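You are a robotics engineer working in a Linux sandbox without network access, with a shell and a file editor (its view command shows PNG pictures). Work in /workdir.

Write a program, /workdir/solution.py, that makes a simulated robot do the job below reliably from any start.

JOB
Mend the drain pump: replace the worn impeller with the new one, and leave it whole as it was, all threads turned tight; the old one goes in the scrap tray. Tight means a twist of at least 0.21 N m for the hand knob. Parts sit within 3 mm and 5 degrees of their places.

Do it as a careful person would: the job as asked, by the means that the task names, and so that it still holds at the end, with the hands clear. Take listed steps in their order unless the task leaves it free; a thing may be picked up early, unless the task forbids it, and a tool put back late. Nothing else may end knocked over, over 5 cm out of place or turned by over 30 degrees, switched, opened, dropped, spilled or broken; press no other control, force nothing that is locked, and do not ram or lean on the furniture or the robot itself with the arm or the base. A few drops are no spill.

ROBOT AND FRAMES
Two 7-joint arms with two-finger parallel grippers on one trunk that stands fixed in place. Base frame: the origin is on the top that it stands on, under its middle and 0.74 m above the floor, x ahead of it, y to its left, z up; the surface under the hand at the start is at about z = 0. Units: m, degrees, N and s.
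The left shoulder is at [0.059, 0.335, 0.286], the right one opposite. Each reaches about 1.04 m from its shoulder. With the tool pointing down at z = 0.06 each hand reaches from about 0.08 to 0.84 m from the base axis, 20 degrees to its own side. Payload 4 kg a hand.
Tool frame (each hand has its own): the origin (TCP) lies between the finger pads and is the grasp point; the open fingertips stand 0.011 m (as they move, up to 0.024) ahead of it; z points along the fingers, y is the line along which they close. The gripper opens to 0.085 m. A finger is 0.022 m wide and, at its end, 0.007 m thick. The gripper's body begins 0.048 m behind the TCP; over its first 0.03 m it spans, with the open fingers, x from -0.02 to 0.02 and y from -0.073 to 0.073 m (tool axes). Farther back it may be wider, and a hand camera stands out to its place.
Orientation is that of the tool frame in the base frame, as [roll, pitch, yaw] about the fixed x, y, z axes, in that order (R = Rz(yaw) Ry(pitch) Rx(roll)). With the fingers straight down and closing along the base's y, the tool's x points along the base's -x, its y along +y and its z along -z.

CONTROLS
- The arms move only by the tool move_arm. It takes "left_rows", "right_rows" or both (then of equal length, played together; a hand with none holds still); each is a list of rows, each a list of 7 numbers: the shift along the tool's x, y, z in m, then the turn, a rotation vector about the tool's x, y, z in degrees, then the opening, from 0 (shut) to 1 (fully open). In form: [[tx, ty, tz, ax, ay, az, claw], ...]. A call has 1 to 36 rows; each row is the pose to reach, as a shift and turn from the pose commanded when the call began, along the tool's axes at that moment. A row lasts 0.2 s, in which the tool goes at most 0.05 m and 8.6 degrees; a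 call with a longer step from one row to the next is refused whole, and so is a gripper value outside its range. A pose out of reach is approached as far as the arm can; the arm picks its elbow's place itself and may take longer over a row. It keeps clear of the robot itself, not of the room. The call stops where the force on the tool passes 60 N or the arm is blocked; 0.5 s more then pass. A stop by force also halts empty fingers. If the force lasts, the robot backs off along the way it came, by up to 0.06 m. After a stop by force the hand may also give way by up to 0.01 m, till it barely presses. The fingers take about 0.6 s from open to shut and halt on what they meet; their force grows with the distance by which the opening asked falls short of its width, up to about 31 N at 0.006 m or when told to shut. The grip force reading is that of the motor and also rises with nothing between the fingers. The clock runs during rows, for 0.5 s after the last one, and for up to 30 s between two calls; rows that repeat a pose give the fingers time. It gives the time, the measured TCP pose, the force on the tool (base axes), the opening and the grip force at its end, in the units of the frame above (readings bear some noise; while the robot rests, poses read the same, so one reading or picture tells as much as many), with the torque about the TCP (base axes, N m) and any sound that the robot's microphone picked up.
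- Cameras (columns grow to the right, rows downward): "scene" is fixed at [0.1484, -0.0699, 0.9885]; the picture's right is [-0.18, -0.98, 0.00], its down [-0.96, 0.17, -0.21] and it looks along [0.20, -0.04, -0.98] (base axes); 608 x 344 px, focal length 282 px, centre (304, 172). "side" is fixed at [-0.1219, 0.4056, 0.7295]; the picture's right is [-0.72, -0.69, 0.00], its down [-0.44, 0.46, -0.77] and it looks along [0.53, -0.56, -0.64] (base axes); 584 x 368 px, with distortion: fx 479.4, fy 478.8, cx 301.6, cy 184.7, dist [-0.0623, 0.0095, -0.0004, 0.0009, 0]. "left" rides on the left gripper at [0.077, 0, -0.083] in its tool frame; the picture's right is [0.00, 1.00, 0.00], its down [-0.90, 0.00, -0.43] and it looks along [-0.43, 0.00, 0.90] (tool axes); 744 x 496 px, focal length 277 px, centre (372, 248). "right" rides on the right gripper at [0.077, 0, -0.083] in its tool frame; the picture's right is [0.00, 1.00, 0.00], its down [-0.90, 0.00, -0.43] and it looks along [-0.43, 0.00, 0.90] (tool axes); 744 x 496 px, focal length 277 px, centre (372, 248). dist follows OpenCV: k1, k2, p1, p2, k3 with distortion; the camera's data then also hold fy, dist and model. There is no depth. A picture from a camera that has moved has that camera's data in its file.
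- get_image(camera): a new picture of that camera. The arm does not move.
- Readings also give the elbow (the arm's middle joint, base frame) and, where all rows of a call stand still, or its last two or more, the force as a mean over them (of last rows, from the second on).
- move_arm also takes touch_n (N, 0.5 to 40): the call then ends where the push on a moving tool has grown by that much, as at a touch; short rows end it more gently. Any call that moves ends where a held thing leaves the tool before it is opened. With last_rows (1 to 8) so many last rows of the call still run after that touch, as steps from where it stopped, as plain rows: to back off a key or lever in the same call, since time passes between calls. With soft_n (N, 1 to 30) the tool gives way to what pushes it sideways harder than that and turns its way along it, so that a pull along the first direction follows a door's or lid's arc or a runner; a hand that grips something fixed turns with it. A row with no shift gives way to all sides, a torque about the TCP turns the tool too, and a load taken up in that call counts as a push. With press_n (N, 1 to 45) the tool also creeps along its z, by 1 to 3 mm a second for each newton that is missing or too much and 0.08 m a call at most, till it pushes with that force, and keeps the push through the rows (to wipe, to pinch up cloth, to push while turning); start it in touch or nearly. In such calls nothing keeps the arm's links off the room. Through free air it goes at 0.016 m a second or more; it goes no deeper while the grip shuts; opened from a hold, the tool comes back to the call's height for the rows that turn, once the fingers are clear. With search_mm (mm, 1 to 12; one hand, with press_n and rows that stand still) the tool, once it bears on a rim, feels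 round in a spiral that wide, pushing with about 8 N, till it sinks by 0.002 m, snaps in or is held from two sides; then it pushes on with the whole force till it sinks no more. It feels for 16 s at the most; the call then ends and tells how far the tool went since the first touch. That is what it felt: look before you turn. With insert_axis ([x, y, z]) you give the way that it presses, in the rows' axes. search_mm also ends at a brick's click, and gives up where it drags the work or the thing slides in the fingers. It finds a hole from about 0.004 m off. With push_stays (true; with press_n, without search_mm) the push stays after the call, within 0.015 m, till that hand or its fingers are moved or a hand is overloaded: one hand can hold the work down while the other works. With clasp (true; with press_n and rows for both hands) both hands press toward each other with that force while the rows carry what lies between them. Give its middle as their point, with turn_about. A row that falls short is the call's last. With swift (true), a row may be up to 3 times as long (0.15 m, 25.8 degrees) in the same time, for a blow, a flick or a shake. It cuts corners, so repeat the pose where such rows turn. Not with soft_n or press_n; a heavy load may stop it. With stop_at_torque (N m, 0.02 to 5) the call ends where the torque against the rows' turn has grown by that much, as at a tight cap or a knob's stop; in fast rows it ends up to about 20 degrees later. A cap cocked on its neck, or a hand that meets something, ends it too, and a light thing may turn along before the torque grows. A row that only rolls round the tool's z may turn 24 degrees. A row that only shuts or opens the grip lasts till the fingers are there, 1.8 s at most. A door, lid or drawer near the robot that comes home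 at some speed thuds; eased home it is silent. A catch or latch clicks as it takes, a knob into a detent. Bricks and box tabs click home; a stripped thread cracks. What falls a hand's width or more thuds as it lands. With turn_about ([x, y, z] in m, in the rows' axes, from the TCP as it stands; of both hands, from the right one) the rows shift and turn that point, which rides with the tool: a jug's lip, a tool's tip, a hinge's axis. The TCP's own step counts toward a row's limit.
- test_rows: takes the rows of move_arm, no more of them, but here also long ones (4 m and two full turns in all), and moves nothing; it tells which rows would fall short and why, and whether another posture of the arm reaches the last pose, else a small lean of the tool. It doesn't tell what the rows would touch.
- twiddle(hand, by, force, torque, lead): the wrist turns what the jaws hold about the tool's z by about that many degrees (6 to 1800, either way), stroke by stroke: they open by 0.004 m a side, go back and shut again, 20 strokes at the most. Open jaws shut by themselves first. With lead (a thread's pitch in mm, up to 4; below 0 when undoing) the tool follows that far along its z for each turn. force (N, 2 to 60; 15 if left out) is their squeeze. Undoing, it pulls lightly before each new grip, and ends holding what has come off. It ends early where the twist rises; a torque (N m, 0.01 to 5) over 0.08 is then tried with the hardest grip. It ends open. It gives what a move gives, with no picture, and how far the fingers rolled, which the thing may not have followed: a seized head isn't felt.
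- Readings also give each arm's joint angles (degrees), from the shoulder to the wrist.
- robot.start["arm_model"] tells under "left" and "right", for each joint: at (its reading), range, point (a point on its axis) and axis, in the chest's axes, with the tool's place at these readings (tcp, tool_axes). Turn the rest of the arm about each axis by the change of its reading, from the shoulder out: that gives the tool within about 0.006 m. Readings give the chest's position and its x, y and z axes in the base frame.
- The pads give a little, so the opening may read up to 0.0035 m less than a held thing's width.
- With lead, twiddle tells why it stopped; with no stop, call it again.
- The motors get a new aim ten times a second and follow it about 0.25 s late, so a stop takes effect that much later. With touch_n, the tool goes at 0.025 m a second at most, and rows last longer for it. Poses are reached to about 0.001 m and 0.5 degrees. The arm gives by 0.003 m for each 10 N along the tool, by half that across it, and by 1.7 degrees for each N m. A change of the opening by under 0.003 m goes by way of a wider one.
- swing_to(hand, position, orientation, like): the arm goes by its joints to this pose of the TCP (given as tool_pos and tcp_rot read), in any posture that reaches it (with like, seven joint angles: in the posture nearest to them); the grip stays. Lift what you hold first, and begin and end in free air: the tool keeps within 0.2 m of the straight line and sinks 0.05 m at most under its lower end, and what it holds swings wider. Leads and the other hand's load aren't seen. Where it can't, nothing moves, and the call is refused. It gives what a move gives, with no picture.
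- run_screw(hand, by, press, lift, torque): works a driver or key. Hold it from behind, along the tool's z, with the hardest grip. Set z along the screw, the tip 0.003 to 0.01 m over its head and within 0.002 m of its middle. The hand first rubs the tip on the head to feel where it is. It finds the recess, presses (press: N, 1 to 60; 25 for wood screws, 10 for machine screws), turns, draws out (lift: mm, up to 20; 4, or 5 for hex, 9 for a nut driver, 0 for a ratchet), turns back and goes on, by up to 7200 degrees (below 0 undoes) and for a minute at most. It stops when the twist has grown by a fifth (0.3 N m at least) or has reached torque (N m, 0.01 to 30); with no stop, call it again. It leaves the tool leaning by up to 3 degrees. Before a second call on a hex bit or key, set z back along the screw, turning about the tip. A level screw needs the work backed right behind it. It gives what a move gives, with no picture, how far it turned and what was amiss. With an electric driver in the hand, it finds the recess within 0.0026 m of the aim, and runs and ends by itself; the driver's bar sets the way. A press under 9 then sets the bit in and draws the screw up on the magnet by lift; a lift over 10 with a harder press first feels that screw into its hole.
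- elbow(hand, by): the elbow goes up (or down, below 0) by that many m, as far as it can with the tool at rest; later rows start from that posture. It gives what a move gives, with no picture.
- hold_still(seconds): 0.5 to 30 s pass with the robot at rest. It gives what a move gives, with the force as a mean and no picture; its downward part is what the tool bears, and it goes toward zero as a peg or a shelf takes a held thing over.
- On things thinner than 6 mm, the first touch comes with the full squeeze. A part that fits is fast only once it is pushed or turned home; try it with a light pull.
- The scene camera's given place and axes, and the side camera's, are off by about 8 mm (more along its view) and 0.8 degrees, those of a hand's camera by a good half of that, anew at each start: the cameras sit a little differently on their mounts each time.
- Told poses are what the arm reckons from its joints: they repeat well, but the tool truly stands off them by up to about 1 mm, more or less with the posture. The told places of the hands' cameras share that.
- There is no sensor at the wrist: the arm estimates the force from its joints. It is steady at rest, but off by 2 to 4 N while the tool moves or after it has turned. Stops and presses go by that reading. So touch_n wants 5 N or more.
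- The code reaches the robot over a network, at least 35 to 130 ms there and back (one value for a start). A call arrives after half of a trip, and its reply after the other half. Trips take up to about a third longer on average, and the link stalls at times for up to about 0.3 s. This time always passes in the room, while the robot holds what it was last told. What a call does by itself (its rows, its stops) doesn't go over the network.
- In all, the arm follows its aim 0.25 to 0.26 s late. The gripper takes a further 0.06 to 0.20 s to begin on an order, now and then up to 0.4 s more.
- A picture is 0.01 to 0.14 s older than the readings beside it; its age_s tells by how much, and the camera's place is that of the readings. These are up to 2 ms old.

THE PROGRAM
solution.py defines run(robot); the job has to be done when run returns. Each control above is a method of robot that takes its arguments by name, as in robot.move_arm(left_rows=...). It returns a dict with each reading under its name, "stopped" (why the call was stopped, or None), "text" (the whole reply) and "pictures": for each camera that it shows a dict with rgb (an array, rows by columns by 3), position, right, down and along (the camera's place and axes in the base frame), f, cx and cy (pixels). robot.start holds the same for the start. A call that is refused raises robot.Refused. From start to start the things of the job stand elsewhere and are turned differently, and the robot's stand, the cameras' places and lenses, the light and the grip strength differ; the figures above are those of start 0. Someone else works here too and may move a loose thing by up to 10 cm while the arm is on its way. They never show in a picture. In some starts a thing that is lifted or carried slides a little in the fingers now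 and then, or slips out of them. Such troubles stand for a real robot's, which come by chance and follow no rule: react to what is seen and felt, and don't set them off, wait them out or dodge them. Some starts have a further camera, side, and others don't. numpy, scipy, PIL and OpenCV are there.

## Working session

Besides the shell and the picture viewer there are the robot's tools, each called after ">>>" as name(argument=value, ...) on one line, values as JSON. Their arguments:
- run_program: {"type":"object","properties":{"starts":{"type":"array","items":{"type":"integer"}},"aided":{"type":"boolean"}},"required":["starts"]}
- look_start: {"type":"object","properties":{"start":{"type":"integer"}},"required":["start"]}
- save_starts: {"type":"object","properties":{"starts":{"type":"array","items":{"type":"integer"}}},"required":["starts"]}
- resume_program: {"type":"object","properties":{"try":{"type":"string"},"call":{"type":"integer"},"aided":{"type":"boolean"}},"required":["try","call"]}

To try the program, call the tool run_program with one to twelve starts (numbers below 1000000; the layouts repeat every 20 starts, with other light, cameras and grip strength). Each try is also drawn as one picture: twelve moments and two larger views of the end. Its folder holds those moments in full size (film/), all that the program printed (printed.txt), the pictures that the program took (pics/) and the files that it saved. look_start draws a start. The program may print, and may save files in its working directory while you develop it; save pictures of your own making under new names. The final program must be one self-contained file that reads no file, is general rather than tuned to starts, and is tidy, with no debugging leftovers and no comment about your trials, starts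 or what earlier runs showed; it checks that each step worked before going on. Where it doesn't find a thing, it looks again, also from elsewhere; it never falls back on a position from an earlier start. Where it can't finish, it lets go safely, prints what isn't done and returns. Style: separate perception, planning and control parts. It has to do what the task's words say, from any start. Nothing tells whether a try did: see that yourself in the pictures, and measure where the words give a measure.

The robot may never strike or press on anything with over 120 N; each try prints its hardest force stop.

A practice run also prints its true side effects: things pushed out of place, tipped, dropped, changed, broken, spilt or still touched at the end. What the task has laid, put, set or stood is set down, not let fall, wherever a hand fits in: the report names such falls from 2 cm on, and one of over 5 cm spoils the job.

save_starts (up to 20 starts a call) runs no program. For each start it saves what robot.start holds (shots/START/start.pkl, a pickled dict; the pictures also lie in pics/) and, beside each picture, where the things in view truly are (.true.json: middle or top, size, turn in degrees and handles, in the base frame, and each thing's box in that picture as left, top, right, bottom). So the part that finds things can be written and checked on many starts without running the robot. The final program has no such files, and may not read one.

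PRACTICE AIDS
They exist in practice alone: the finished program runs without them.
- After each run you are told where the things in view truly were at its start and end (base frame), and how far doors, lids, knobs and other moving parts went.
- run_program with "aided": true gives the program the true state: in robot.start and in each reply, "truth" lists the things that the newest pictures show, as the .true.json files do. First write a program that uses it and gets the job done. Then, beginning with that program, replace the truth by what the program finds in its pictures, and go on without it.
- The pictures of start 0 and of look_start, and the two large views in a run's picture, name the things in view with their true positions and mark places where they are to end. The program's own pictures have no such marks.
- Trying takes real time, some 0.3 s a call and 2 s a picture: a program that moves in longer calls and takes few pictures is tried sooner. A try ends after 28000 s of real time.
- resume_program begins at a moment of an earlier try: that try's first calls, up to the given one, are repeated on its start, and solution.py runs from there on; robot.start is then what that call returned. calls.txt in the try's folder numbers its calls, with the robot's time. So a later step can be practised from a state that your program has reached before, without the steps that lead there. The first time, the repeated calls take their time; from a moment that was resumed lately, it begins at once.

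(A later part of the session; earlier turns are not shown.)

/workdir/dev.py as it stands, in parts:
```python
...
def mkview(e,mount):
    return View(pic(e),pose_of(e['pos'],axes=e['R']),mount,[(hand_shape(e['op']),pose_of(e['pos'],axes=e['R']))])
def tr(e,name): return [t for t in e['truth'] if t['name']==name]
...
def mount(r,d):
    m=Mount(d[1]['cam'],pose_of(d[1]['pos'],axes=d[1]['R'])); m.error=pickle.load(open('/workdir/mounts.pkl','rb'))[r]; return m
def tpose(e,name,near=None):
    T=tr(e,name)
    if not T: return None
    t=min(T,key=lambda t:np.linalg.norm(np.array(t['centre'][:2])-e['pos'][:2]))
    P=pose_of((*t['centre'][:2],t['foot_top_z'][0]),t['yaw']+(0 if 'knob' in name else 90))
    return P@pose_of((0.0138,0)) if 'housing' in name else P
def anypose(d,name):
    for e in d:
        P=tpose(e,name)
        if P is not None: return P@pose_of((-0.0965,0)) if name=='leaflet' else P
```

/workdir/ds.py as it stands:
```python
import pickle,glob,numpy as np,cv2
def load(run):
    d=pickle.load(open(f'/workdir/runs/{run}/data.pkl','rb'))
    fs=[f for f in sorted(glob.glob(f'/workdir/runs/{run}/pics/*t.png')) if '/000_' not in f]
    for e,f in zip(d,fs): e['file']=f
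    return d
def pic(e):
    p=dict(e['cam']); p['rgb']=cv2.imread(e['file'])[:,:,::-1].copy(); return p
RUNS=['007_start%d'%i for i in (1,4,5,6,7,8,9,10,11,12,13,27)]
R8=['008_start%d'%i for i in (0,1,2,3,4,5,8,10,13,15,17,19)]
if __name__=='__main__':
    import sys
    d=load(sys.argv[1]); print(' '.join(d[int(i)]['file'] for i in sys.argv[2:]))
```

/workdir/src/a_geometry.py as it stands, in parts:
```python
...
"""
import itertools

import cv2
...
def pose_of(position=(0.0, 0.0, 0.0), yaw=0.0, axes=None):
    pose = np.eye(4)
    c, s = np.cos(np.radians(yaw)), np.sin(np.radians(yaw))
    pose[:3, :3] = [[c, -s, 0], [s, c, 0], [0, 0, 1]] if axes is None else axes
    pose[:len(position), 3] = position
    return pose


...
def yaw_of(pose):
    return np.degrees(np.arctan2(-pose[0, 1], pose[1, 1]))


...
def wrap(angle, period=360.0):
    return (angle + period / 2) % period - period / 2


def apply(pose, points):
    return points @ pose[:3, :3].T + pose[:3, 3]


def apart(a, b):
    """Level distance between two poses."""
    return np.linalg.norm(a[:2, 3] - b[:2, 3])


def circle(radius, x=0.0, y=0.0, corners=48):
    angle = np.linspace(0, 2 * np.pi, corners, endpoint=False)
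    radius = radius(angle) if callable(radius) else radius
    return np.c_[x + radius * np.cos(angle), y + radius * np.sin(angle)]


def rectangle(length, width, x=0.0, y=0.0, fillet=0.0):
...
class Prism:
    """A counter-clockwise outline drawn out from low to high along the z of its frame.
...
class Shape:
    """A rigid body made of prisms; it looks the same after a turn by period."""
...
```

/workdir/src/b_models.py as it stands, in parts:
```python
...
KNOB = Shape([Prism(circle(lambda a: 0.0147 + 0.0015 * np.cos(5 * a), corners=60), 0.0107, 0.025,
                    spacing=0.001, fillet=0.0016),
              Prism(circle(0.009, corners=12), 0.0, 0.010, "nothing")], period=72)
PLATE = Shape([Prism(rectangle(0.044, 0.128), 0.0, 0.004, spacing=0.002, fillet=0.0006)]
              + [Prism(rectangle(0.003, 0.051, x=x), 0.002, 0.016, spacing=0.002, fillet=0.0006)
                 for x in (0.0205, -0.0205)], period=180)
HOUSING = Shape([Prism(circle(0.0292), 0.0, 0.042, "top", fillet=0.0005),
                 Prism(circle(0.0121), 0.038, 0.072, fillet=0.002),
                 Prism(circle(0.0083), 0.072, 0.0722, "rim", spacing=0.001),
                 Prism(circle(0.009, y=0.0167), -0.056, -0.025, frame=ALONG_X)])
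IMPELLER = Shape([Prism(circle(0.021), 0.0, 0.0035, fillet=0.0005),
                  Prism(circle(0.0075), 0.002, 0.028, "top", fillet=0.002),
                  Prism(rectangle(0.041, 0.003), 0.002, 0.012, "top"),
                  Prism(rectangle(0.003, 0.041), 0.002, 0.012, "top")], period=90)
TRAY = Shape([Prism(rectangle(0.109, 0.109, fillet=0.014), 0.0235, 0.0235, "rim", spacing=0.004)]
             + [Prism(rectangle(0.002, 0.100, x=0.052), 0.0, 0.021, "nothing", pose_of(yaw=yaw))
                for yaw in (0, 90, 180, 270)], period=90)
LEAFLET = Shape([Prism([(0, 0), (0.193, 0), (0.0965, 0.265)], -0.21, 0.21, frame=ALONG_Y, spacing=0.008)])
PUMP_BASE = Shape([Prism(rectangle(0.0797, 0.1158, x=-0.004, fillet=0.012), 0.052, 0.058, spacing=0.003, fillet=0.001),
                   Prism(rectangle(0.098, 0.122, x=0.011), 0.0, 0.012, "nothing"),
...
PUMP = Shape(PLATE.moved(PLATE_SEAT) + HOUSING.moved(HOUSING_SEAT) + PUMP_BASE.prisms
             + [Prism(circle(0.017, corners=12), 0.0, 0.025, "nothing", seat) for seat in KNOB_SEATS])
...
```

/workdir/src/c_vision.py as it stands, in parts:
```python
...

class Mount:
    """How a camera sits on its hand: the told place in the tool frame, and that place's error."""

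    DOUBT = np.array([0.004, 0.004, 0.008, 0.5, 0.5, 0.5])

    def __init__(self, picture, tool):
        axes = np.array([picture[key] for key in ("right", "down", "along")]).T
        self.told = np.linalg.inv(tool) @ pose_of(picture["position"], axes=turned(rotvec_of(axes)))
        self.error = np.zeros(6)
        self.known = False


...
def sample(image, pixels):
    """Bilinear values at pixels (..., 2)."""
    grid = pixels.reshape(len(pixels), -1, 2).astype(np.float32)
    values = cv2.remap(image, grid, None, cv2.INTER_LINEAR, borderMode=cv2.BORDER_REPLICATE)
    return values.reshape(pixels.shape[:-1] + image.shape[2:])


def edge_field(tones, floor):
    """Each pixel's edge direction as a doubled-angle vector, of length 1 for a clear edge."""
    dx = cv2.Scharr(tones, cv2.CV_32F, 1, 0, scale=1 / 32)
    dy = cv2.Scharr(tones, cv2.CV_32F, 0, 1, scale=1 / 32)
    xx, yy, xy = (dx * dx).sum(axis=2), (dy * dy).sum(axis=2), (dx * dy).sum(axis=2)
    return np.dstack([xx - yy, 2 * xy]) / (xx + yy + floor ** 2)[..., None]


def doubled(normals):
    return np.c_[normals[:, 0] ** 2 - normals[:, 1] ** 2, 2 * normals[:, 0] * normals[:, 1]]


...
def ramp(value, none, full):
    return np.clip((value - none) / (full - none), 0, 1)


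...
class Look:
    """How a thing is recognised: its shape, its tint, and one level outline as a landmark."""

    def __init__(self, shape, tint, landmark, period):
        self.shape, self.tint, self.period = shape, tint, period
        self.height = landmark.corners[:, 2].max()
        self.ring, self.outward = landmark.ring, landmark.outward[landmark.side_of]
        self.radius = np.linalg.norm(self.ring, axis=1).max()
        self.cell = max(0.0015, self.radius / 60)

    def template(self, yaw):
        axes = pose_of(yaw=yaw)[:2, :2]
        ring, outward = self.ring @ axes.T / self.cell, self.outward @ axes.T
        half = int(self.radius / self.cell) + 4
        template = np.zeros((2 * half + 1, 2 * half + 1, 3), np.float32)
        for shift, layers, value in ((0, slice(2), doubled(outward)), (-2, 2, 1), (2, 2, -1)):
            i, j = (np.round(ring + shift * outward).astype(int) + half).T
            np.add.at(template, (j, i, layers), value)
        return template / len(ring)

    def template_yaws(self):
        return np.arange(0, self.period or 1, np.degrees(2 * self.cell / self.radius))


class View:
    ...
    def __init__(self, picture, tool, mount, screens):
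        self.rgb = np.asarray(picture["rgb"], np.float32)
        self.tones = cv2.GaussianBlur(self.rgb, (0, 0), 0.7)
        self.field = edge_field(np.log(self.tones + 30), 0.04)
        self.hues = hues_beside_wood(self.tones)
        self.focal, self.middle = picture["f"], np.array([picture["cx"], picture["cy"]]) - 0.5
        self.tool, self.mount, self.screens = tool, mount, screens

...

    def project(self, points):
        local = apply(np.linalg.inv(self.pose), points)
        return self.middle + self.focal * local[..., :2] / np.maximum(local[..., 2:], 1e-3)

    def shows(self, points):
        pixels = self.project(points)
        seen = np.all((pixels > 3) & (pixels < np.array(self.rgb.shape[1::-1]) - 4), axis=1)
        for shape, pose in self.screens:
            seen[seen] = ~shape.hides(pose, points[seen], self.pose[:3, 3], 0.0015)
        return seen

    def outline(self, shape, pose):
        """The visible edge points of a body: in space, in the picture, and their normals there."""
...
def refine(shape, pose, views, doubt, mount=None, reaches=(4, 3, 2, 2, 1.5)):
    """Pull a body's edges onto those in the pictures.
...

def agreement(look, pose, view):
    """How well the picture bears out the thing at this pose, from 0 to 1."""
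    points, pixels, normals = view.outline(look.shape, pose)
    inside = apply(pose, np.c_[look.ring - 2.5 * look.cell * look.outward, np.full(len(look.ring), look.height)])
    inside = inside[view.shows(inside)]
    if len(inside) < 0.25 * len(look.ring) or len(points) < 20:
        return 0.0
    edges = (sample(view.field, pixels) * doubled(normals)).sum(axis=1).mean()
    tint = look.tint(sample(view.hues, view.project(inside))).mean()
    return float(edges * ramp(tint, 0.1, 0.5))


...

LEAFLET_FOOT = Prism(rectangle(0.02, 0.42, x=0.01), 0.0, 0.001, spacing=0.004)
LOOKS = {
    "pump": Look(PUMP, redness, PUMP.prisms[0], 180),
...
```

View /workdir/v/m1.png

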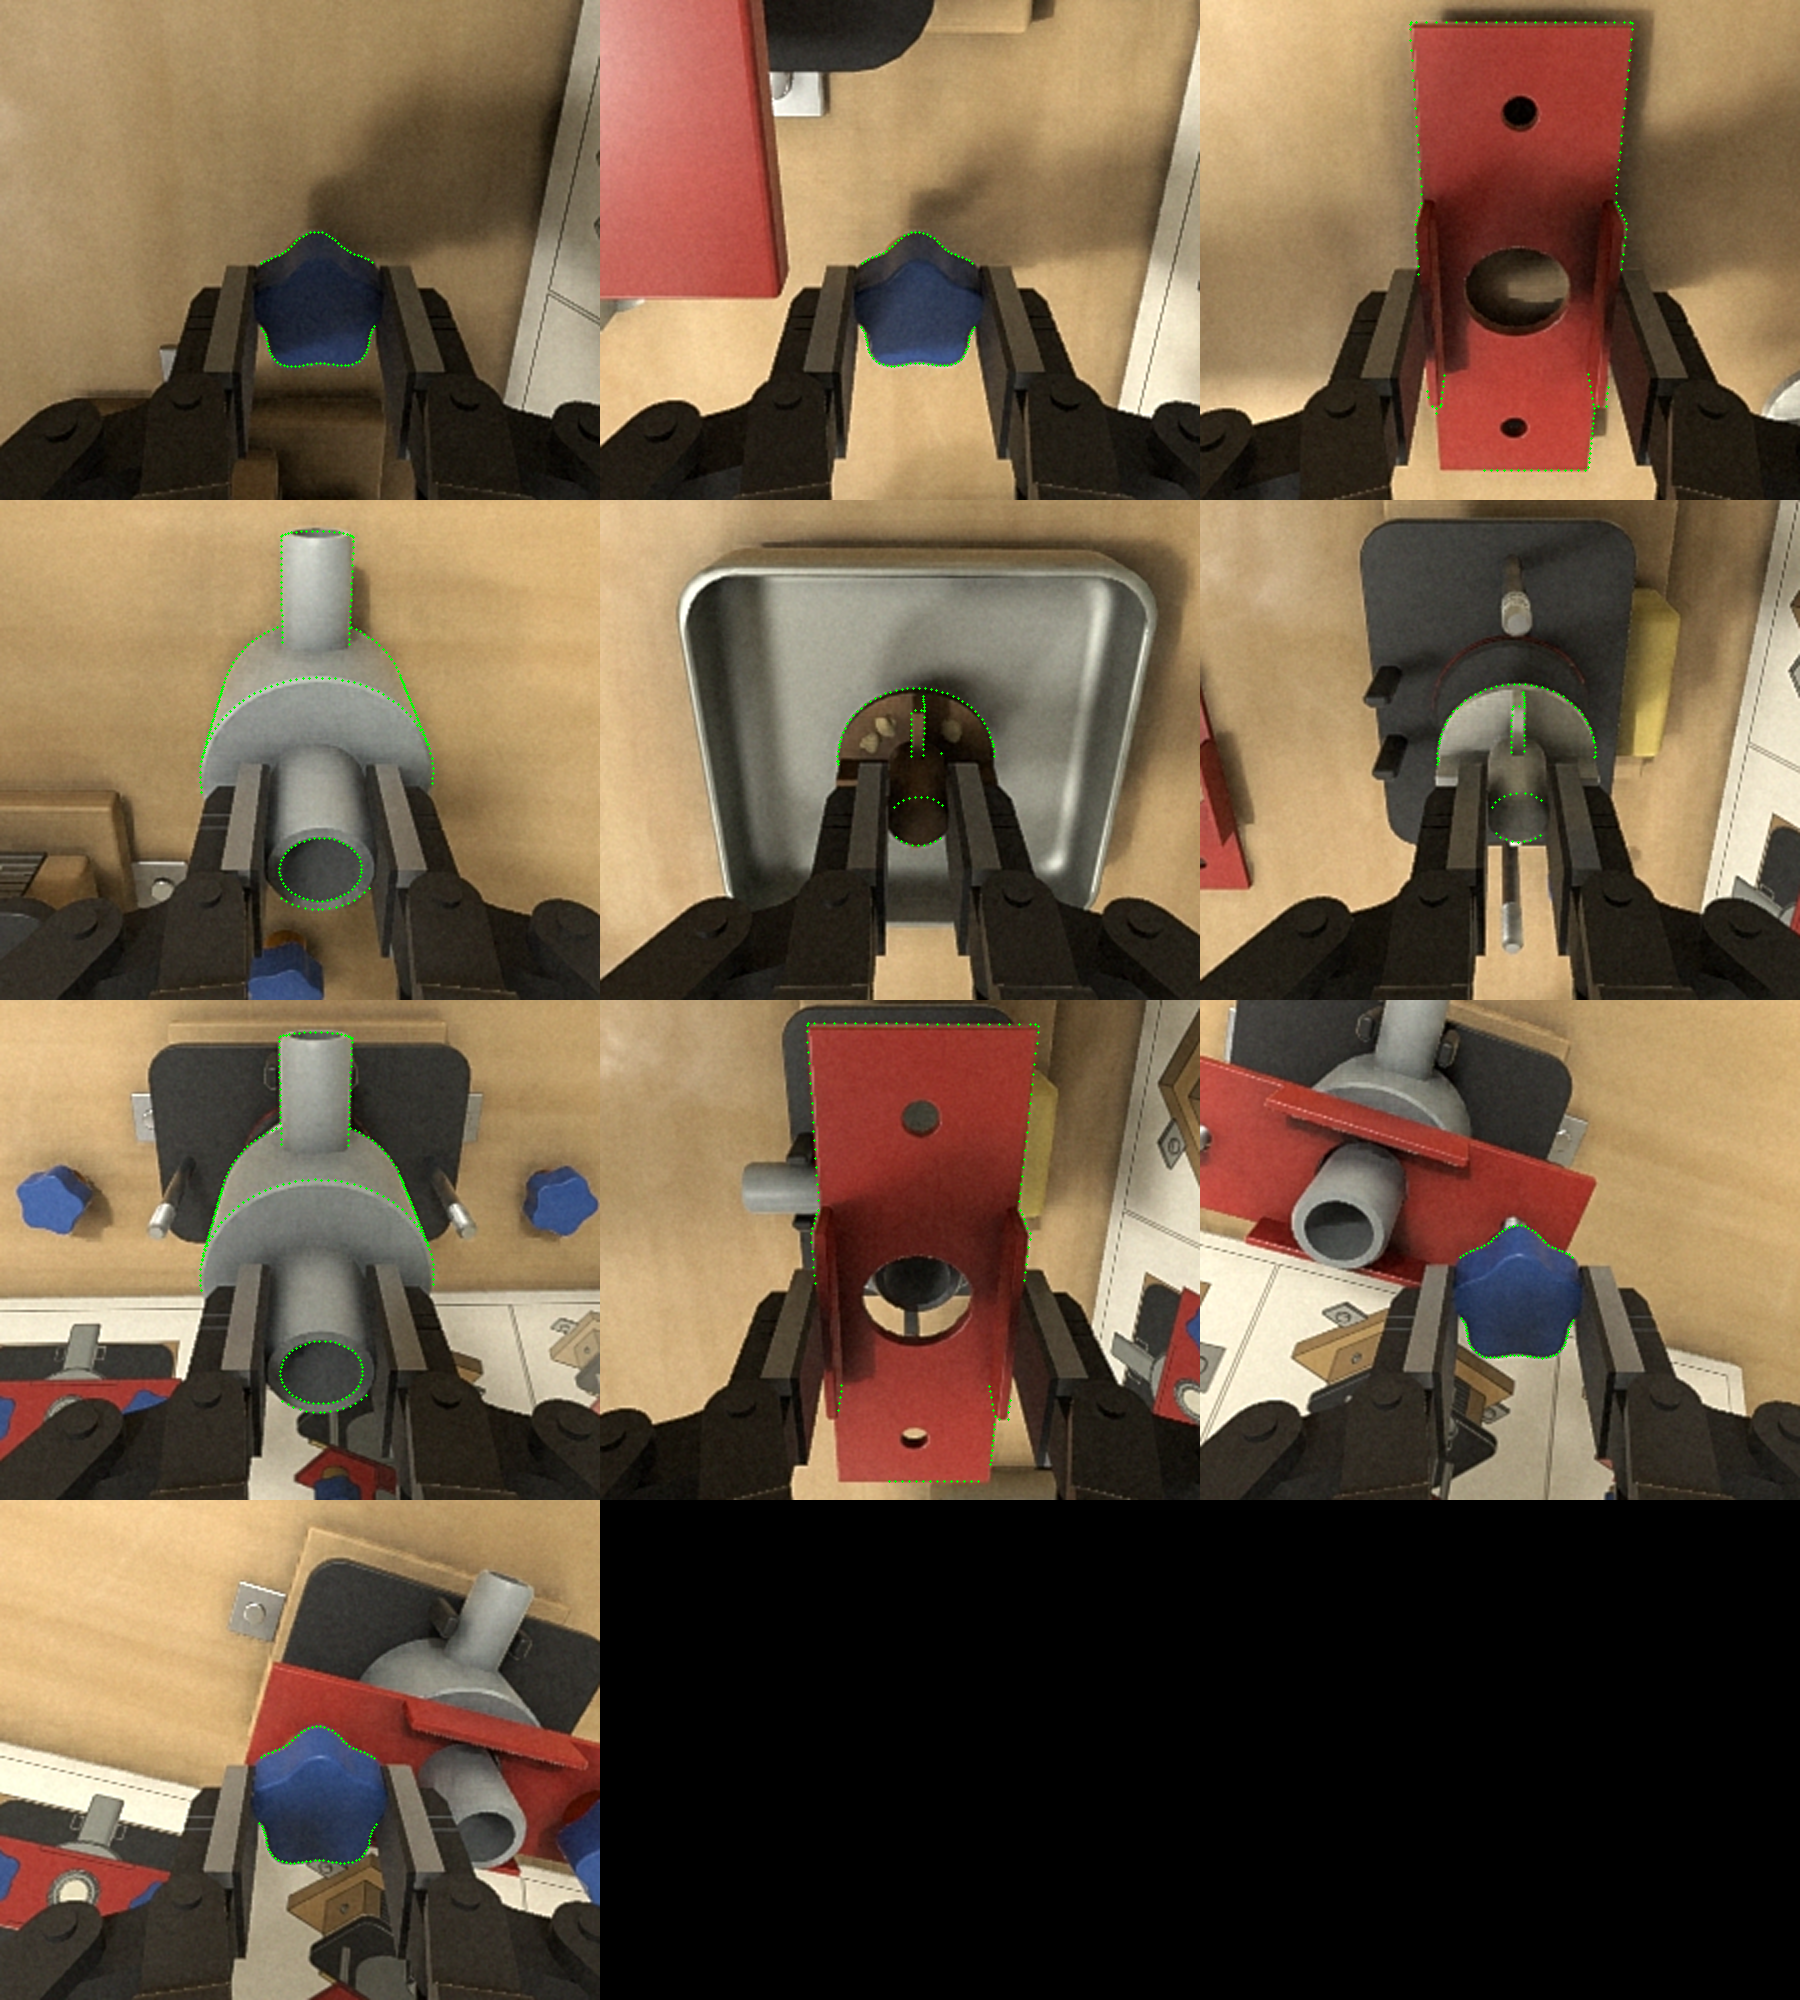

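```bash
cd /workdir && cat e7.py | head -90; cut -c1-520 runs/008_start0/log.txt | head -70
```

```text
import json, sys
def run(robot):
    log=open('log.txt','w'); so=sys.stdout; sys.stdout=log
    try: job(robot)
    except Exception as e:
        import traceback; traceback.print_exc(file=log); print('EXC',repr(e),file=so)
    finally: sys.stdout=so; log.close(); pickle.dump(DATA,open('data.pkl','wb'))
DATA=[]
def job(robot):
    st={'last':robot.start}
    L,A=Arm(robot,'left',st),Arm(robot,'right',st)
    tr=robot.start['truth']; lay=layout(tr)
    c=np.array(thing(tr,'clamp plate')[0]['centre']); c[2]=0
    def pic(A,tag):
        res=robot.get_image(camera=A.h); p=res['pictures'][A.h]; b=A.pos,A.last[A.h+'_tcp_rot']
        if A.h+'_tool_pos' in res: st['last']=res
        print(tag,b,A.pos,A.last[A.h+'_tcp_rot'])
        DATA.append(dict(tag=tag,cam={k:v for k,v in p.items() if k!='rgb'},pos=A.pos,R=A.R,op=A.opening,truth=res['truth'],hand=A.h))
    def Z(p,z): return np.array([p[0],p[1],z])
    def test(A,poses):
        rows=[[float(v) for v in (*(A.cR.T@(p-A.cp)), *Rot.from_matrix(A.cR.T@R).as_rotvec(degrees=True), 0.4)] for p,R in poses]
        return robot.test_rows(**{A.h+'_rows':rows})
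    for H,p in ((L,(0.3,0.17)),(A,(0.3,-0.15))):
        H.goto(Z(p,0.33),hold=2); pic(H,'overview')
    L.goto([0.36,0.47,0.38],yaw=25); L.say('park')
    for yaw,tilt,o in ((0,0,(0,0,0.17)),(0,-25,(0.035,0,0.17)),(-90,0,(0,0,0.18)),(-180,0,(0,0,0.17)),(-270,0,(0,0,0.18)),(-90,0,(0,0,0.27))):
        A.goto(c+o,yaw=yaw,tilt=tilt,hold=2); pic(A,'calib')
    n=np.array(thing(tr,'new impeller')[0]['centre']); t=np.array(thing(tr,'scrap tray')[0]['centre'])
    for yaw in range(-270,90,45):
        for tilt in (0,-15,15):
            r=test(A,[(Z(n,0.2),down(yaw,tilt)),(Z(n,0.042),down(yaw,tilt))]); print('test',yaw,tilt,{k:v for k,v in r.items() if k!='truth'})
    if lay==0:
        out=[]
        for x in np.arange(0.08,0.5,0.04):
            for y in np.arange(-0.4,0.41,0.04):
                if 0.33<np.hypot(x-.06,y+.335)<0.6 and np.hypot(x-.06,y-.335)>0.28 and x>0.17: continue
                for yaw in (0,-90,-180,-265):
                    out.append((x,y,yaw,test(A,[(Z((x,y),0.2),down(yaw)),(Z((x,y),0.042),down(yaw))])['text']))
        pickle.dump(out,open('reach.pkl','wb'))
    k=c+[0,0.046*(1 if lay%2 else -1),0]
    A.goto(Z(k,0.17),yaw=-234,w=0.039); A.goto(Z(k,0.143),step=0.01)
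    def lags(d,n):
        o=[]
        for j in range(n):
            A.goto(yaw=A.yaw+d); o.append((round(float((A.last['right_tcp_rot'][2]-A.yaw)%360-180),1),A.last['right_moment'][2]))
        print('lag',d,o)
    A.grip(0); lags(2,9); lags(9,10); A.goto(yaw=-18,turn=12); A.grip(0.039); A.goto(yaw=-90,turn=12); pic(A,'loose'); print(thing(DATA[-1]['truth'],'hand knob'))
    r=A.call('twiddle',hand='right',by=400,force=30,torque=[0.25,0.35,0.5][lay%3],lead=1); A.say('twiddle'); pic(A,'twiddled'); print(thing(DATA[-1]['truth'],'hand knob'))
    A.sync(); A.yaw=np.degrees(np.arctan2(-A.R[0,1],A.R[1,1])); A.yaw=(A.yaw+300)%360-300
    A.grip(0); lags(-1,8); lags(-4,8);  pic(A,'forced'); print(thing(DATA[-1]['truth'],'hand knob')); A.grip(0.039); A.goto(Z(k,0.2))
    for name,p in (('tray',t),('new',n)):
        A.goto(Z(p,0.2),yaw=-90,w=0.085,hold=2); pic(A,name)
        A.goto(Z(p,0.17),yaw=0,hold=2); pic(A,name); A.goto(Z(p,0.2))
overview (array([0.3002, 0.1698, 0.33  ]), [180.0, -0.1, -179.9]) [0.3002 0.1698 0.33  ] [180.0, -0.1, -179.9]
overview (array([ 0.2995, -0.1505,  0.3295]), [179.9, 0.1, 180.0]) [ 0.2995 -0.1505  0.3295] [179.9, 0.1, 180.0]
park t 8.5 [0.3598, 0.4697, 0.3806] e [-0.2 -0.3  0.6] [179.9, 0.0, -154.9] F [0.8, 1.7, -1.7] M [-0.37, 0.1, -0.04] op 0.0853 0.0 q [ 75  -6  94  92   6  87 174] []
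calib (array([ 3.243e-01, -2.000e-04,  1.701e-01]), [179.9, 0.0, 180.0]) [ 3.243e-01 -2.000e-04  1.701e-01] [179.9, 0.0, 180.0]
calib (array([3.598e-01, 1.000e-04, 1.696e-01]), [179.7, -25.1, -179.8]) [3.598e-01 1.000e-04 1.696e-01] [179.7, -25.1, -179.8]
calib (array([3.250e-01, 1.000e-04, 1.801e-01]), [-180.0, -0.1, 89.9]) [3.250e-01 1.000e-04 1.801e-01] [-180.0, -0.1, 89.9]
calib (array([0.325 , 0.    , 0.1696]), [-179.8, -0.2, 0.1]) [0.325  0.     0.1696] [-179.8, -0.2, 0.1]
calib (array([ 3.248e-01, -3.000e-04,  1.807e-01]), [-179.8, 0.1, -89.9]) [ 3.248e-01 -3.000e-04  1.807e-01] [-179.8, 0.1, -89.9]
calib (array([3.254e-01, 1.000e-04, 2.704e-01]), [-179.9, -0.1, 90.0]) [3.254e-01 1.000e-04 2.704e-01] [-179.9, -0.1, 90.0]
test -270 0 {'stopped': None, 'text': 'every row is in reach', 'every row is in reach': '', 'pictures': {}}
test -270 -15 {'stopped': None, 'text': 'every row is in reach', 'every row is in reach': '', 'pictures': {}}
test -270 15 {'stopped': None, 'text': 'every row is in reach', 'every row is in reach': '', 'pictures': {}}
test -225 0 {'stopped': None, 'text': 'every row is in reach', 'every row is in reach': '', 'pictures': {}}
test -225 -15 {'stopped': None, 'text': 'every row is in reach', 'every row is in reach': '', 'pictures': {}}
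test -225 15 {'stopped': None, 'text': 'every row is in reach', 'every row is in reach': '', 'pictures': {}}
test -180 0 {'stopped': None, 'text': 'every row is in reach', 'every row is in reach': '', 'pictures': {}}
test -180 -15 {'stopped': None, 'text': 'every row is in reach', 'every row is in reach': '', 'pictures': {}}
test -180 15 {'stopped': None, 'text': 'every row is in reach', 'every row is in reach': '', 'pictures': {}}
test -135 0 {'stopped': None, 'text': 'every row is in reach', 'every row is in reach': '', 'pictures': {}}
test -135 -15 {'stopped': None, 'text': 'every row is in reach', 'every row is in reach': '', 'pictures': {}}
test -135 15 {'stopped': None, 'text': 'every row is in reach', 'every row is in reach': '', 'pictures': {}}
test -90 0 {'stopped': None, 'text': 'every row is in reach', 'every row is in reach': '', 'pictures': {}}
test -90 -15 {'stopped': None, 'text': 'every row is in reach', 'every row is in reach': '', 'pictures': {}}
test -90 15 {'stopped': None, 'text': 'every row is in reach', 'every row is in reach': '', 'pictures': {}}
test -45 0 {'stopped': None, 'text': 'every row is in reach', 'every row is in reach': '', 'pictures': {}}
test -45 -15 {'stopped': None, 'text': 'every row is in reach', 'every row is in reach': '', 'pictures': {}}
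test -45 15 {'stopped': None, 'text': 'every row is in reach', 'every row is in reach': '', 'pictures': {}}
test 0 0 {'stopped': None, 'text': 'every row is in reach', 'every row is in reach': '', 'pictures': {}}
test 0 -15 {'stopped': None, 'text': 'every row is in reach', 'every row is in reach': '', 'pictures': {}}
test 0 15 {'stopped': None, 'text': 'every row is in reach', 'every row is in reach': '', 'pictures': {}}
test 45 0 {'stopped': None, 'text': 'every row is in reach', 'every row is in reach': '', 'pictures': {}}
test 45 -15 {'stopped': None, 'text': 'every row is in reach', 'every row is in reach': '', 'pictures': {}}
test 45 15 {'stopped': None, 'text': 'every row is in reach', 'every row is in reach': '', 'pictures': {}}
lag 2 [(-0.2, 0.43), (-0.3, 0.49), (-0.3, 0.27), (-0.3, 0.28), (-0.1, 0.13), (-0.2, 0.15), (-0.1, 0.12), (-0.3, 0.15), (-0.3, 0.18)]
lag 9 [(-0.3, 0.35), (-0.1, 0.34), (0.0, 0.29), (-0.3, 0.21), (-0.4, 0.13), (-0.2, 0.22), (-0.3, 0.2), (-0.3, 0.11), (-0.1, 0.13), (0.0, 0.22)]
loose (array([ 0.3258, -0.0459,  0.1429]), [-179.8, 0.1, 89.9]) [ 0.3258 -0.0459  0.1429] [-179.8, 0.1, 89.9]
[{'name': 'hand knob', 'centre': [0.325, 0.046, 0.116], 'size': [0.032, 0.03, 0.025], 'yaw': -90.0, 'tilt': 0, 'foot_top_z': [0.104, 0.129]}, {'name': 'hand knob', 'centre': [0.325, -0.046, 0.117], 'size': [0.032, 0.03, 0.025], 'yaw': 126.0, 'tilt': 0, 'foot_top_z': [0.105, 0.13]}]
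twiddle t 106.4 [0.3256, -0.0452, 0.1424] e [ 0.6  0.8 -0.6] [-180.0, 0.0, -82.8] F [-4.0, 2.7, 1.8] M [-0.37, -0.74, 0.08] op 0.0452 0.0 q [  57   23   13  112   -7   46 -122] ['fingers rolled: 211.0', 'strokes: 3', 'stopped: the twist at the wrist rose to the torque asked for']
twiddled (array([ 0.3256, -0.0452,  0.1424]), [-180.0, 0.0, -82.8]) [ 0.3256 -0.0452  0.1424] [-180.0, 0.0, -82.8]
[{'name': 'hand knob', 'centre': [0.325, 0.046, 0.116], 'size': [0.032, 0.03, 0.025], 'yaw': -90.0, 'tilt': 0, 'foot_top_z': [0.104, 0.129]}, {'name': 'hand knob', 'centre': [0.325, -0.046, 0.116], 'size': [0.032, 0.03, 0.025], 'yaw': -107.0, 'tilt': 0, 'foot_top_z': [0.104, 0.129]}]
lag -1 [(0.8, 0.24), (0.5, 0.24), (0.5, 0.2), (0.7, 0.12), (0.5, 0.45), (0.7, 0.26), (0.5, 0.35), (0.7, 0.55)]
lag -4 [(1.0, 0.51), (1.1, 0.65), (0.4, 0.44), (1.3, 0.82), (1.1, 0.63), (0.9, 0.59), (0.8, 0.31), (0.5, 0.14)]
forced (array([ 0.3258, -0.0452,  0.1424]), [179.9, 0.1, -122.3]) [ 0.3258 -0.0452  0.1424] [179.9, 0.1, -122.3]
[{'name': 'hand knob', 'centre': [0.325, 0.046, 0.116], 'size': [0.032, 0.03, 0.025], 'yaw': -90.0, 'tilt': 0, 'foot_top_z': [0.104, 0.129]}, {'name': 'hand knob', 'centre': [0.325, -0.046, 0.116], 'size': [0.032, 0.03, 0.025], 'yaw': -127.0, 'tilt': 0, 'foot_top_z': [0.104, 0.129]}]
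tray (array([ 0.3832, -0.1728,  0.2001]), [-180.0, 0.1, 90.1]) [ 0.3832 -0.1728  0.2001] [-180.0, 0.1, 90.1]
tray (array([ 0.3831, -0.1733,  0.17  ]), [179.9, 0.1, -179.6]) [ 0.3831 -0.1733  0.17  ] [179.9, 0.1, -179.6]
new (array([0.23  , 0.039 , 0.1997]), [179.9, 0.0, 90.0]) [0.23   0.039  0.1997] [179.9, 0.0, 90.0]
new (array([0.2308, 0.0389, 0.1702]), [-180.0, 0.1, -179.7]) [0.2308 0.0389 0.1702] [-180.0, 0.1, -179.7]
```

```bash
cd /workdir && cp -r src src_old && python - <<'EOF'
import re
s=open('src/c_vision.py').read()
i=s.index('def agreement(')
s=s[:i]+'''def agreement(look, pose, views):
    """How well the pictures bear out the thing at this pose, from 0 to 1."""
    inside = apply(pose, np.c_[look.ring - 2.5 * look.cell * look.outward, np.full(len(look.ring), look.height)])
    edges, tints, shown = [], [], False
    for view in views:
        points, pixels, normals = view.outline(look.shape, pose)
        seen = view.shows(inside)
        if len(points) and seen.any():
            edges.extend((sample(view.field, pixels) * doubled(normals)).sum(axis=1))
            tints.extend(look.tint(sample(view.hues, view.project(inside[seen]))))
            shown = shown | seen
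    if np.mean(shown) < 0.25 or len(edges) < 25:
        return 0.0
    return float(np.mean(edges) * ramp(np.mean(tints), 0.1, 0.5))


def plan_view(look, views, grid):
    """Edges and tint at the points of a level grid, averaged over the pictures that show them."""
    coarse = grid[1::3, 1::3]
    layers, count = 0.0, 0.0
    for view in views:
        seen = view.shows(coarse.reshape(-1, 3)).reshape(coarse.shape[:2]).astype(np.float32)
        seen = cv2.resize(seen, grid.shape[1::-1])[..., None]
        pixels = view.project(grid)
        layers += seen * np.dstack([edge_field(sample(view.tones, pixels)), look.tint(sample(view.hues, pixels))])
        count += seen
    return layers / np.maximum(count, 1)


def candidates(look, views, around, span):
    """The likeliest upright poses of a thing within span of a place and level with it."""
    steps = np.arange(-span - look.radius - 4 * look.cell, span + look.radius + 5 * look.cell, look.cell)
    grid = np.dstack(np.meshgrid(steps, steps, look.height)) + around[:3, 3]
    layers = plan_view(look, views, grid)
    best, best_yaw = -1.0, 0.0
    for yaw in look.template_yaws():
        template = look.template(yaw)
        score = cv2.matchTemplate(layers, template, cv2.TM_CCORR)
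        best, best_yaw = np.maximum(best, score), np.where(score > best, yaw, best_yaw)
    least = max(0.2, 0.6 * best.max())
    for _ in range(6):
        j, i = np.unravel_index(best.argmax(), best.shape)
        if best[j, i] < least:
            return
        x, y = grid[j + len(template) // 2, i + len(template) // 2, :2]
        yield pose_of((x, y, around[2, 3]), best_yaw[j, i])
        cv2.circle(best, (int(i), int(j)), 3, -1.0, -1)


def best_of(look, poses, views):
    return max(poses, key=lambda pose: agreement(look, pose, views), default=None)


def find(look, views, around, span, rise=0.0):
    """The pose of a thing within span of a place, or None; rise says how far its height may be off."""
    poses = []
    for pose in candidates(look, views, around, span):
        turns = [pose @ pose_of(yaw=yaw) for yaw in np.arange(0, look.shape.period, look.period or 6)]
        poses.append(refine(look.shape, best_of(look, turns, views), views, (0.01, 0.01, rise, 0, 0, 10)))
    pose = best_of(look, poses, views)
    return pose if poses and agreement(look, pose, views) >= CONVINCING else None


LOOKS = {
    "pump": Look(PUMP, redness, PUMP.prisms[0], 180),
    "leaflet": Look(LEAFLET, greyness, LEAFLET_FOOT, 360, sides=[1]),
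    "scrap tray": Look(TRAY, greyness, TRAY.prisms[0], 90),
    "new impeller": Look(IMPELLER, greyness, IMPELLER.prisms[0], 0),
    "worn impeller": Look(IMPELLER, brownness, IMPELLER.prisms[0], 0),
    "pump housing": Look(HOUSING, greyness, HOUSING.prisms[0], 0),
    "clamp plate": Look(PLATE, redness, PLATE.prisms[0], 180),
    "hand knob": Look(KNOB, blueness, KNOB.prisms[0], 72),
}
'''
s=s.replace('''def edge_field(tones, floor):
    """Each pixel's edge direction as a doubled-angle vector, of length 1 for a clear edge."""
    dx = cv2.Scharr(tones, cv2.CV_32F, 1, 0, scale=1 / 32)
    dy = cv2.Scharr(tones, cv2.CV_32F, 0, 1, scale=1 / 32)''','''def edge_field(tones):
    """Each pixel's edge direction as a doubled-angle vector, of length 1 for a clear edge."""
    logs = np.log(tones + 30)
    dx = cv2.Scharr(logs, cv2.CV_32F, 1, 0, scale=1 / 32)
    dy = cv2.Scharr(logs, cv2.CV_32F, 0, 1, scale=1 / 32)''').replace('floor ** 2','0.04 ** 2').replace('edge_field(np.log(self.tones + 30), 0.04)','edge_field(self.tones)')
s=s.replace('''    """How a thing is recognised: its shape, its tint, and one level outline as a landmark."""

    def __init__(self, shape, tint, landmark, period):
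        self.shape, self.tint, self.period = shape, tint, period
        self.height = landmark.corners[:, 2].max()
        self.ring, self.outward = landmark.ring, landmark.outward[landmark.side_of]
''','''    """How a thing is recognised: its shape, its tint, and one level outline as a landmark.

    The landmark repeats after a turn by period (0 if it is round); sides picks a part of it.
    """

    def __init__(self, shape, tint, landmark, period, sides=None):
        self.shape, self.tint, self.period = shape, tint, period
        self.height = landmark.corners[:, 2].max()
        used = np.isin(landmark.side_of, sides or landmark.side_of)
        self.ring, self.outward = landmark.ring[used], landmark.outward[landmark.side_of[used]]
''')
s=s.replace('class Mount:','CONVINCING = 0.42\n\n\nclass Mount:').replace('        self.known = False\n','')
s=s.replace('''    def project(self, points):''','''    def behind(self, bodies):
        view = copy.copy(self)
        view.screens = self.screens + bodies
        return view

    def project(self, points):''')
open('src/c_vision.py','w').write(s)
s=open('src/a_geometry.py').read().replace('import itertools\n','import copy\nimport itertools\nimport re\nfrom dataclasses import dataclass\nfrom functools import partial\n'); open('src/a_geometry.py','w').write(s)
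s=open('src/b_models.py').read().replace('PUMP_BASE = ','LEAFLET_FOOT = Prism(rectangle(0.02, 0.42, x=0.01), 0.0, 0.001, spacing=0.004)\nPUMP_BASE = '); open('src/b_models.py','w').write(s)
EOF
cat > t12.py <<'EOF'
from dev import *
import dev,time
dev.CONVINCING=0
def err(P,T,per): return 'none' if P is None else '(%.0f,%.0f,%.0f)'%(*((P[:2,3]-T[:2,3])*1000),wrap(yaw_of(P)-yaw_of(T),per))
for r in (R8+RUNS)[int(sys.argv[1])::2]:
    d=load(r); m=mount(r,d)
    pump=pose_of(tr(d[2],'clamp plate')[0]['centre'][:2]); o=r
    V=[mkview(e,m) for e in d[:7] if e['hand']=='right']; B=[(PUMP,pump)]
    for k in ('leaflet','scrap tray','new impeller'):
        T=anypose(d,k); L=LOOKS[k]; W=[v.behind(B) for v in V]
        t=time.time(); P=find(L,W,pose_of((0.35,0)),0.42); o+=' | %s %s %.2f %.1fs'%(k[:4],err(P,T,L.shape.period),agreement(L,P,W),time.time()-t)
        W=[v.behind(B+[(Shape([Prism(circle(L.radius+.005,corners=12),0,.03)]) if k!='leaflet' else LEAFLET,T)]) for v in V]
        B=B+[(L.shape,P)]
        P=find(L,W,pose_of((0.35,0)),0.42); o+=' false %.2f %s'%((agreement(L,P,W),P[:2,3]) if P is not None else (0,''))
    print(o,flush=True)
EOF
export OMP_NUM_THREADS=1; (python t12.py 0 > v/o0.txt & python t12.py 1 > v/o1.txt; wait); cat v/o0.txt v/o1.txt
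```

```text
008_start0 | leaf (4,-0,-0) 0.84 2.2s false 0.00 [ 0.49 -0.05] | scra (1,1,0) 0.86 2.6s false 0.85 [ 0.76 -0.34] | new  (0,1,1) 0.62 1.1s false 0.20 [ 0.75 -0.37]
008_start2 | leaf (3,-2,0) 0.82 2.2s false 0.00 [0.42 0.  ] | scra (2,-0,1) 0.88 2.5s false 0.35 [0.06 0.31] | new  (-0,-1,-0) 0.62 1.1s false 0.13 [-0.07 -0.1 ]
008_start4 | leaf (3,1,0) 0.81 2.1s false 0.00 [0.5  0.14] | scra (1,0,1) 0.83 2.6s false 0.65 [ 0.54 -0.06] | new  (0,1,0) 0.65 1.0s false 0.26 [-0.07 -0.01]
008_start8 | leaf (0,10,1) 0.73 2.3s false 0.83 [ 0.74 -0.21] | scra (3,-1,0) 0.83 2.6s false 0.48 [ 0.76 -0.14] | new  (0,-0,5) 0.56 1.2s false 0.12 [0.09 0.33]
008_start13 | leaf (3,7,-1) 0.79 1.8s false 0.98 [ 0.73 -0.16] | scra (-0,0,-0) 0.86 2.1s false 0.69 [ 0.53 -0.05] | new  (-0,-0,0) 0.62 0.9s false 0.34 [0.08 0.31]
008_start17 | leaf (4,-1,0) 0.82 1.8s false 0.00 [ 0.49 -0.11] | scra (-0,0,-0) 0.88 2.1s false 0.67 [0.54 0.06] | new  (-0,-0,0) 0.65 0.9s false 0.38 [0.51 0.1 ]
007_start1 | leaf (3,-3,0) 0.66 1.9s false 0.00 [0.42 0.11] | scra (1,1,-1) 0.83 2.3s false 0.40 [ 0.76 -0.12] | new  (0,-0,-1) 0.53 1.0s false 0.31 [0.4  0.31]
007_start5 | leaf (4,7,0) 0.64 1.8s false 0.58 [ 0.64 -0.24] | scra (2,0,0) 0.89 2.4s false 0.43 [0.39 0.03] | new  (-0,-1,0) 0.66 1.0s false 0.14 [-0.06 -0.01]
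007_start7 | leaf (2,3,-0) 0.81 1.8s false 0.41 [ 0.73 -0.33] | scra (2,2,1) 0.81 2.3s false 0.62 [ 0.53 -0.05] | new  (-1,1,1) 0.60 1.5s false 0.20 [0.05 0.3 ]
007_start9 | leaf (3,3,-0) 0.71 1.8s false 0.10 [-0.07  0.36] | scra (-0,2,-1) 0.84 2.3s false 0.54 [ 0.76 -0.1 ] | new  (-0,0,-0) 0.56 1.9s false 0.18 [-0.07 -0.09]
007_start11 | leaf (3,9,0) 0.79 1.8s false 0.98 [ 0.73 -0.13] | scra (-1,1,-0) 0.88 2.4s false 0.64 [0.55 0.01] | new  (-1,1,1) 0.60 1.1s false 0.27 [ 0.53 -0.03]
007_start13 | leaf (3,1,-1) 0.87 1.8s false 0.98 [ 0.73 -0.11] | scra (-0,0,-1) 0.86 2.4s false 0.61 [ 0.53 -0.05] | new  (-0,-0,0) 0.62 1.5s false 0.15 [0.09 0.32]
008_start1 | leaf (3,-3,0) 0.67 2.2s false 0.97 [ 0.74 -0.13] | scra (1,-1,-0) 0.79 2.8s false 0.36 [ 0.76 -0.19] | new  (0,-1,-1) 0.56 1.0s false 0.27 [0.08 0.32]
008_start3 | leaf (3,-3,-0) 0.65 2.3s false 0.97 [ 0.74 -0.35] | scra (2,-0,0) 0.86 2.7s false 0.51 [ 0.76 -0.24] | new  (-0,0,2) 0.57 1.1s false 0.35 [0.09 0.32]
008_start5 | leaf (2,-2,0) 0.71 2.2s false 0.98 [ 0.63 -0.14] | scra (1,-1,0) 0.87 2.7s false 0.47 [0.39 0.02] | new  (0,-1,1) 0.73 1.1s false 0.23 [-0.06 -0.01]
008_start10 | leaf (2,1,-0) 0.80 2.2s false 0.86 [ 0.63 -0.14] | scra (-0,-1,-0) 0.89 2.5s false 0.56 [0.42 0.04] | new  (-0,-0,0) 0.69 0.9s false 0.17 [-0.05 -0.  ]
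008_start15 | leaf (3,3,0) 0.85 1.8s false 0.97 [ 0.74 -0.18] | scra (1,2,-0) 0.77 2.2s false 0.63 [0.53 0.05] | new  (1,-0,-1) 0.59 1.2s false 0.19 [0.03 0.01]
008_start19 | leaf (4,1,0) 0.84 1.8s false 0.98 [ 0.68 -0.16] | scra (0,0,-0) 0.86 2.0s false 0.52 [0.5  0.04] | new  (1,-0,-1) 0.63 1.1s false 0.09 [0.03 0.01]
007_start4 | leaf (4,2,0) 0.92 1.8s false 0.00 [0.5  0.13] | scra (1,0,1) 0.86 2.3s false 0.69 [0.55 0.25] | new  (0,1,0) 0.61 1.0s false 0.18 [-0.06 -0.01]
007_start6 | leaf (4,-2,1) 0.68 1.9s false 0.96 [ 0.69 -0.13] | scra (-1,-1,-0) 0.79 2.2s false 0.57 [0.5  0.07] | new  (0,0,-0) 0.55 1.1s false 0.21 [-0.06 -0.  ]
007_start8 | leaf (-0,6,1) 0.61 1.8s false 0.75 [ 0.73 -0.18] | scra (2,1,-0) 0.78 2.4s false 0.44 [ 0.76 -0.25] | new  (1,-1,-1) 0.56 1.4s false 0.10 [0.08 0.32]
007_start10 | leaf (2,1,-0) 0.73 1.9s false 0.97 [ 0.63 -0.14] | scra (-0,-0,0) 0.89 2.3s false 0.58 [0.42 0.04] | new  (-0,-0,0) 0.67 1.0s false 0.17 [-0.05 -0.  ]
007_start12 | leaf (2,1,-1) 0.69 1.9s false 0.52 [ 0.73 -0.39] | scra (1,0,0) 0.86 2.4s false 0.59 [ 0.76 -0.13] | new  (-1,-0,-0) 0.60 1.1s false 0.15 [ 0.75 -0.23]
007_start27 | leaf (3,1,-0) 0.80 1.8s false 0.98 [ 0.73 -0.28] | scra (-1,0,-0) 0.85 2.5s false 0.59 [ 0.53 -0.05] | new  (-0,0,-0) 0.60 1.1s false 0.21 [ 0.75 -0.27]
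```

```bash
cd /workdir && cat > t13.py <<'EOF'
from dev import *
import dev,time,collections
NAME={'new':'new impeller','worn':'worn impeller','housing':'pump housing','plate':'clamp plate','knob':'hand knob'}
def top(look,views,around,span):
    steps = np.arange(-span - look.radius - 4 * look.cell, span + look.radius + 5 * look.cell, look.cell)
    grid = np.dstack(np.meshgrid(steps, steps, look.height)) + around[:3, 3]
    layers = plan_view(look, views, grid)
    return max(cv2.matchTemplate(layers, look.template(y), cv2.TM_CCORR).max() for y in look.template_yaws())
out=collections.defaultdict(list)
for r in RUNS[int(sys.argv[1])::2]:
    d=load(r); m=mount(r,d)
    pump=pose_of(tr(d[2],'clamp plate')[0]['centre'][:2]); o=r
    V=[mkview(e,m) for e in d[:7] if e['hand']=='right']; B=[(PUMP,pump)]
    out['pump'].append((top(LOOKS['pump'],V[:1],pump,.02),top(LOOKS['pump'],[V[0].behind(B)],pump,.4)))
    for k in ('leaflet','scrap tray','new impeller'):
        T=anypose(d,k); L=LOOKS[k]; W=[v.behind(B) for v in V]
        a=top(L,W,T,0.02)
        W=[v.behind(B+[(Shape([Prism(circle(L.radius+.005,corners=12),0,.03)]) if k!='leaflet' else LEAFLET,T)]) for v in V]
        B=B+[(L.shape,T)]
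        out[k].append((a,top(L,W,pose_of((.35,0)),.42)))
    for e in d:
        w=e['tag'].split()
        if w[0] not in ('over','parked','seated','tight'): continue
        k=NAME[w[1]] if w[1:] else 'hand knob'; L=LOOKS[k]; T=tpose(e,k)
        if T is None or apart(T,pose_of(e['pos']))>.01: continue
        v=mkview(e,m).behind([(PUMP_BASE,pump),B[1]])
        out[e['tag']+str(T[2,3]>.05)].append((top(L,[v],T,.01),top(L,[v.behind([(Shape([Prism(circle(L.radius+.01,corners=12),0,L.shape.corners[:,2].max())]),T)])],T,.15)))
        P=find(L,[v],T,0.01,rise=.004)
        out['  '+e['tag']+str(T[2,3]>.05)].append(np.r_[(P[:3,3]-T[:3,3])*1000,wrap(yaw_of(P)-yaw_of(T),L.shape.period),agreement(L,P,[v])] if P is not None else np.zeros(5))
pickle.dump(dict(out),open('v/o%s.pkl'%sys.argv[1],'wb'))
EOF
export OMP_NUM_THREADS=1; (python t13.py 0 & python t13.py 1; wait); python - <<'EOF'
import pickle,numpy as np
np.set_printoptions(precision=2,suppress=True,linewidth=250)
a,b=[pickle.load(open('/workdir/v/o%d.pkl'%i,'rb')) for i in (0,1)]
for k in sorted(a):
    x=np.array(a[k]+b.get(k,[]))
    print(k,len(x),'min',x.min(0),'mean',x.mean(0),'max',x.max(0))
EOF
```

```text
  over housingFalse 10 min [-1.17 -0.55 -0.41 -0.68  0.66] mean [ 0.07 -0.    0.    0.3   0.75] max [1.11 0.51 0.65 3.4  0.82]
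  over housingTrue 12 min [-1.   -0.3  -0.21 -0.17  0.77] mean [-0.4   0.11  0.36 23.9   0.81] max [  0.02   0.64   1.13 143.8    0.85]
  over knobFalse 24 min [-0.77 -1.76 -2.22 -0.52  0.82] mean [-0.07 -0.95 -1.57  0.16  0.87] max [ 0.8   0.   -0.88  0.94  0.93]
  over newFalse 10 min [-1.24 -1.46 -1.33 -0.21  0.62] mean [-0.08 -0.26 -0.47  0.26  0.72] max [0.68 1.1  0.58 0.69 0.75]
  over plateFalse 10 min [-0.78 -0.53 -0.77 -0.22  0.8 ] mean [-0.15  0.08  0.2   0.03  0.82] max [0.5  1.07 1.35 0.72 0.87]
  over plateTrue 12 min [-0.58 -0.38 -0.33 -0.3   0.76] mean [-0.07  0.16  0.2   0.1   0.81] max [0.45 0.7  0.67 0.42 0.85]
  over wornTrue 12 min [-0.84 -1.38 -1.53 -2.93  0.42] mean [-0.23 -0.54 -0.64  0.8   0.61] max [0.28 0.49 0.43 5.97 0.69]
  parked housingFalse 12 min [-1.19 -0.77 -0.58 -0.57  0.68] mean [ 0.05 -0.15 -0.02 -0.01  0.75] max [0.8  0.34 0.48 0.64 0.83]
  parked knobFalse 24 min [-0.79 -1.7  -2.25 -0.62  0.83] mean [-0.11 -0.96 -1.56  0.11  0.87] max [ 0.63 -0.02 -1.06  0.87  0.93]
  parked plateFalse 12 min [-0.79 -0.91 -0.58 -0.43  0.77] mean [-0.15  0.13  0.35  0.01  0.81] max [0.44 0.95 1.11 0.57 0.85]
  parked wornFalse 12 min [-0.78 -0.94 -0.61 -0.47  0.62] mean [-0.09 -0.2  -0.3   0.09  0.69] max [0.6  0.7  0.22 0.55 0.73]
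  seated housingTrue 10 min [  -0.9    -0.51   -0.04 -150.97    0.75] mean [  0.     0.07   0.51 -14.96   0.82] max [0.7  0.62 1.42 0.48 0.85]
  seated newTrue 10 min [-0.55 -0.06  0.   -4.18  0.  ] mean [-0.08  0.64  0.94  0.59  0.53] max [0.35 1.49 2.3  5.07 0.77]
  seated plateTrue 11 min [-1.   -0.17 -0.24 -0.21  0.77] mean [-0.31  0.26  0.47  0.09  0.8 ] max [0.52 0.77 0.86 0.48 0.83]
  tightTrue 24 min [-1.02 -1.52 -1.2  -0.74  0.83] mean [-0.11 -0.24  0.45  0.11  0.91] max [0.66 0.78 3.61 1.19 0.96]
leaflet 12 min [1.79 0.89] mean [1.93 1.4 ] max [1.96 1.97]
new impeller 12 min [1.29 0.5 ] mean [1.44 0.55] max [1.58 0.6 ]
over housingFalse 10 min [1.44 0.31] mean [1.5  0.46] max [1.57 0.66]
over housingTrue 12 min [0.95 0.58] mean [1.13 0.68] max [1.23 0.88]
over knobFalse 24 min [1.78 0.34] mean [1.82 0.74] max [1.86 1.78]
over newFalse 10 min [1.3  0.56] mean [1.71 0.79] max [1.81 1.  ]
over plateFalse 10 min [1.87 0.22] mean [1.91 0.3 ] max [1.93 0.39]
over plateTrue 12 min [1.83 0.29] mean [1.87 0.49] max [1.88 0.61]
over wornTrue 12 min [1.59 0.56] mean [1.67 0.64] max [1.79 0.73]
parked housingFalse 12 min [1.49 0.3 ] mean [1.54 0.48] max [1.59 0.71]
parked knobFalse 24 min [1.78 0.34] mean [1.83 0.71] max [1.87 1.83]
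parked plateFalse 12 min [1.86 0.22] mean [1.9  0.29] max [1.92 0.38]
parked wornFalse 12 min [1.87 0.53] mean [1.9  0.59] max [1.93 0.7 ]
pump 12 min [0.99 0.49] mean [1.15 0.65] max [1.55 0.96]
scrap tray 12 min [1.56 0.51] mean [1.68 0.69] max [1.82 0.89]
seated housingTrue 10 min [0.94 0.59] mean [1.13 0.68] max [1.22 0.81]
seated newTrue 10 min [0.87 0.8 ] mean [0.93 0.86] max [1.   0.89]
seated plateTrue 11 min [1.77 0.31] mean [1.86 0.47] max [1.89 0.61]
tightTrue 24 min [1.56 0.55] mean [1.71 0.83] max [1.83 1.71]
```

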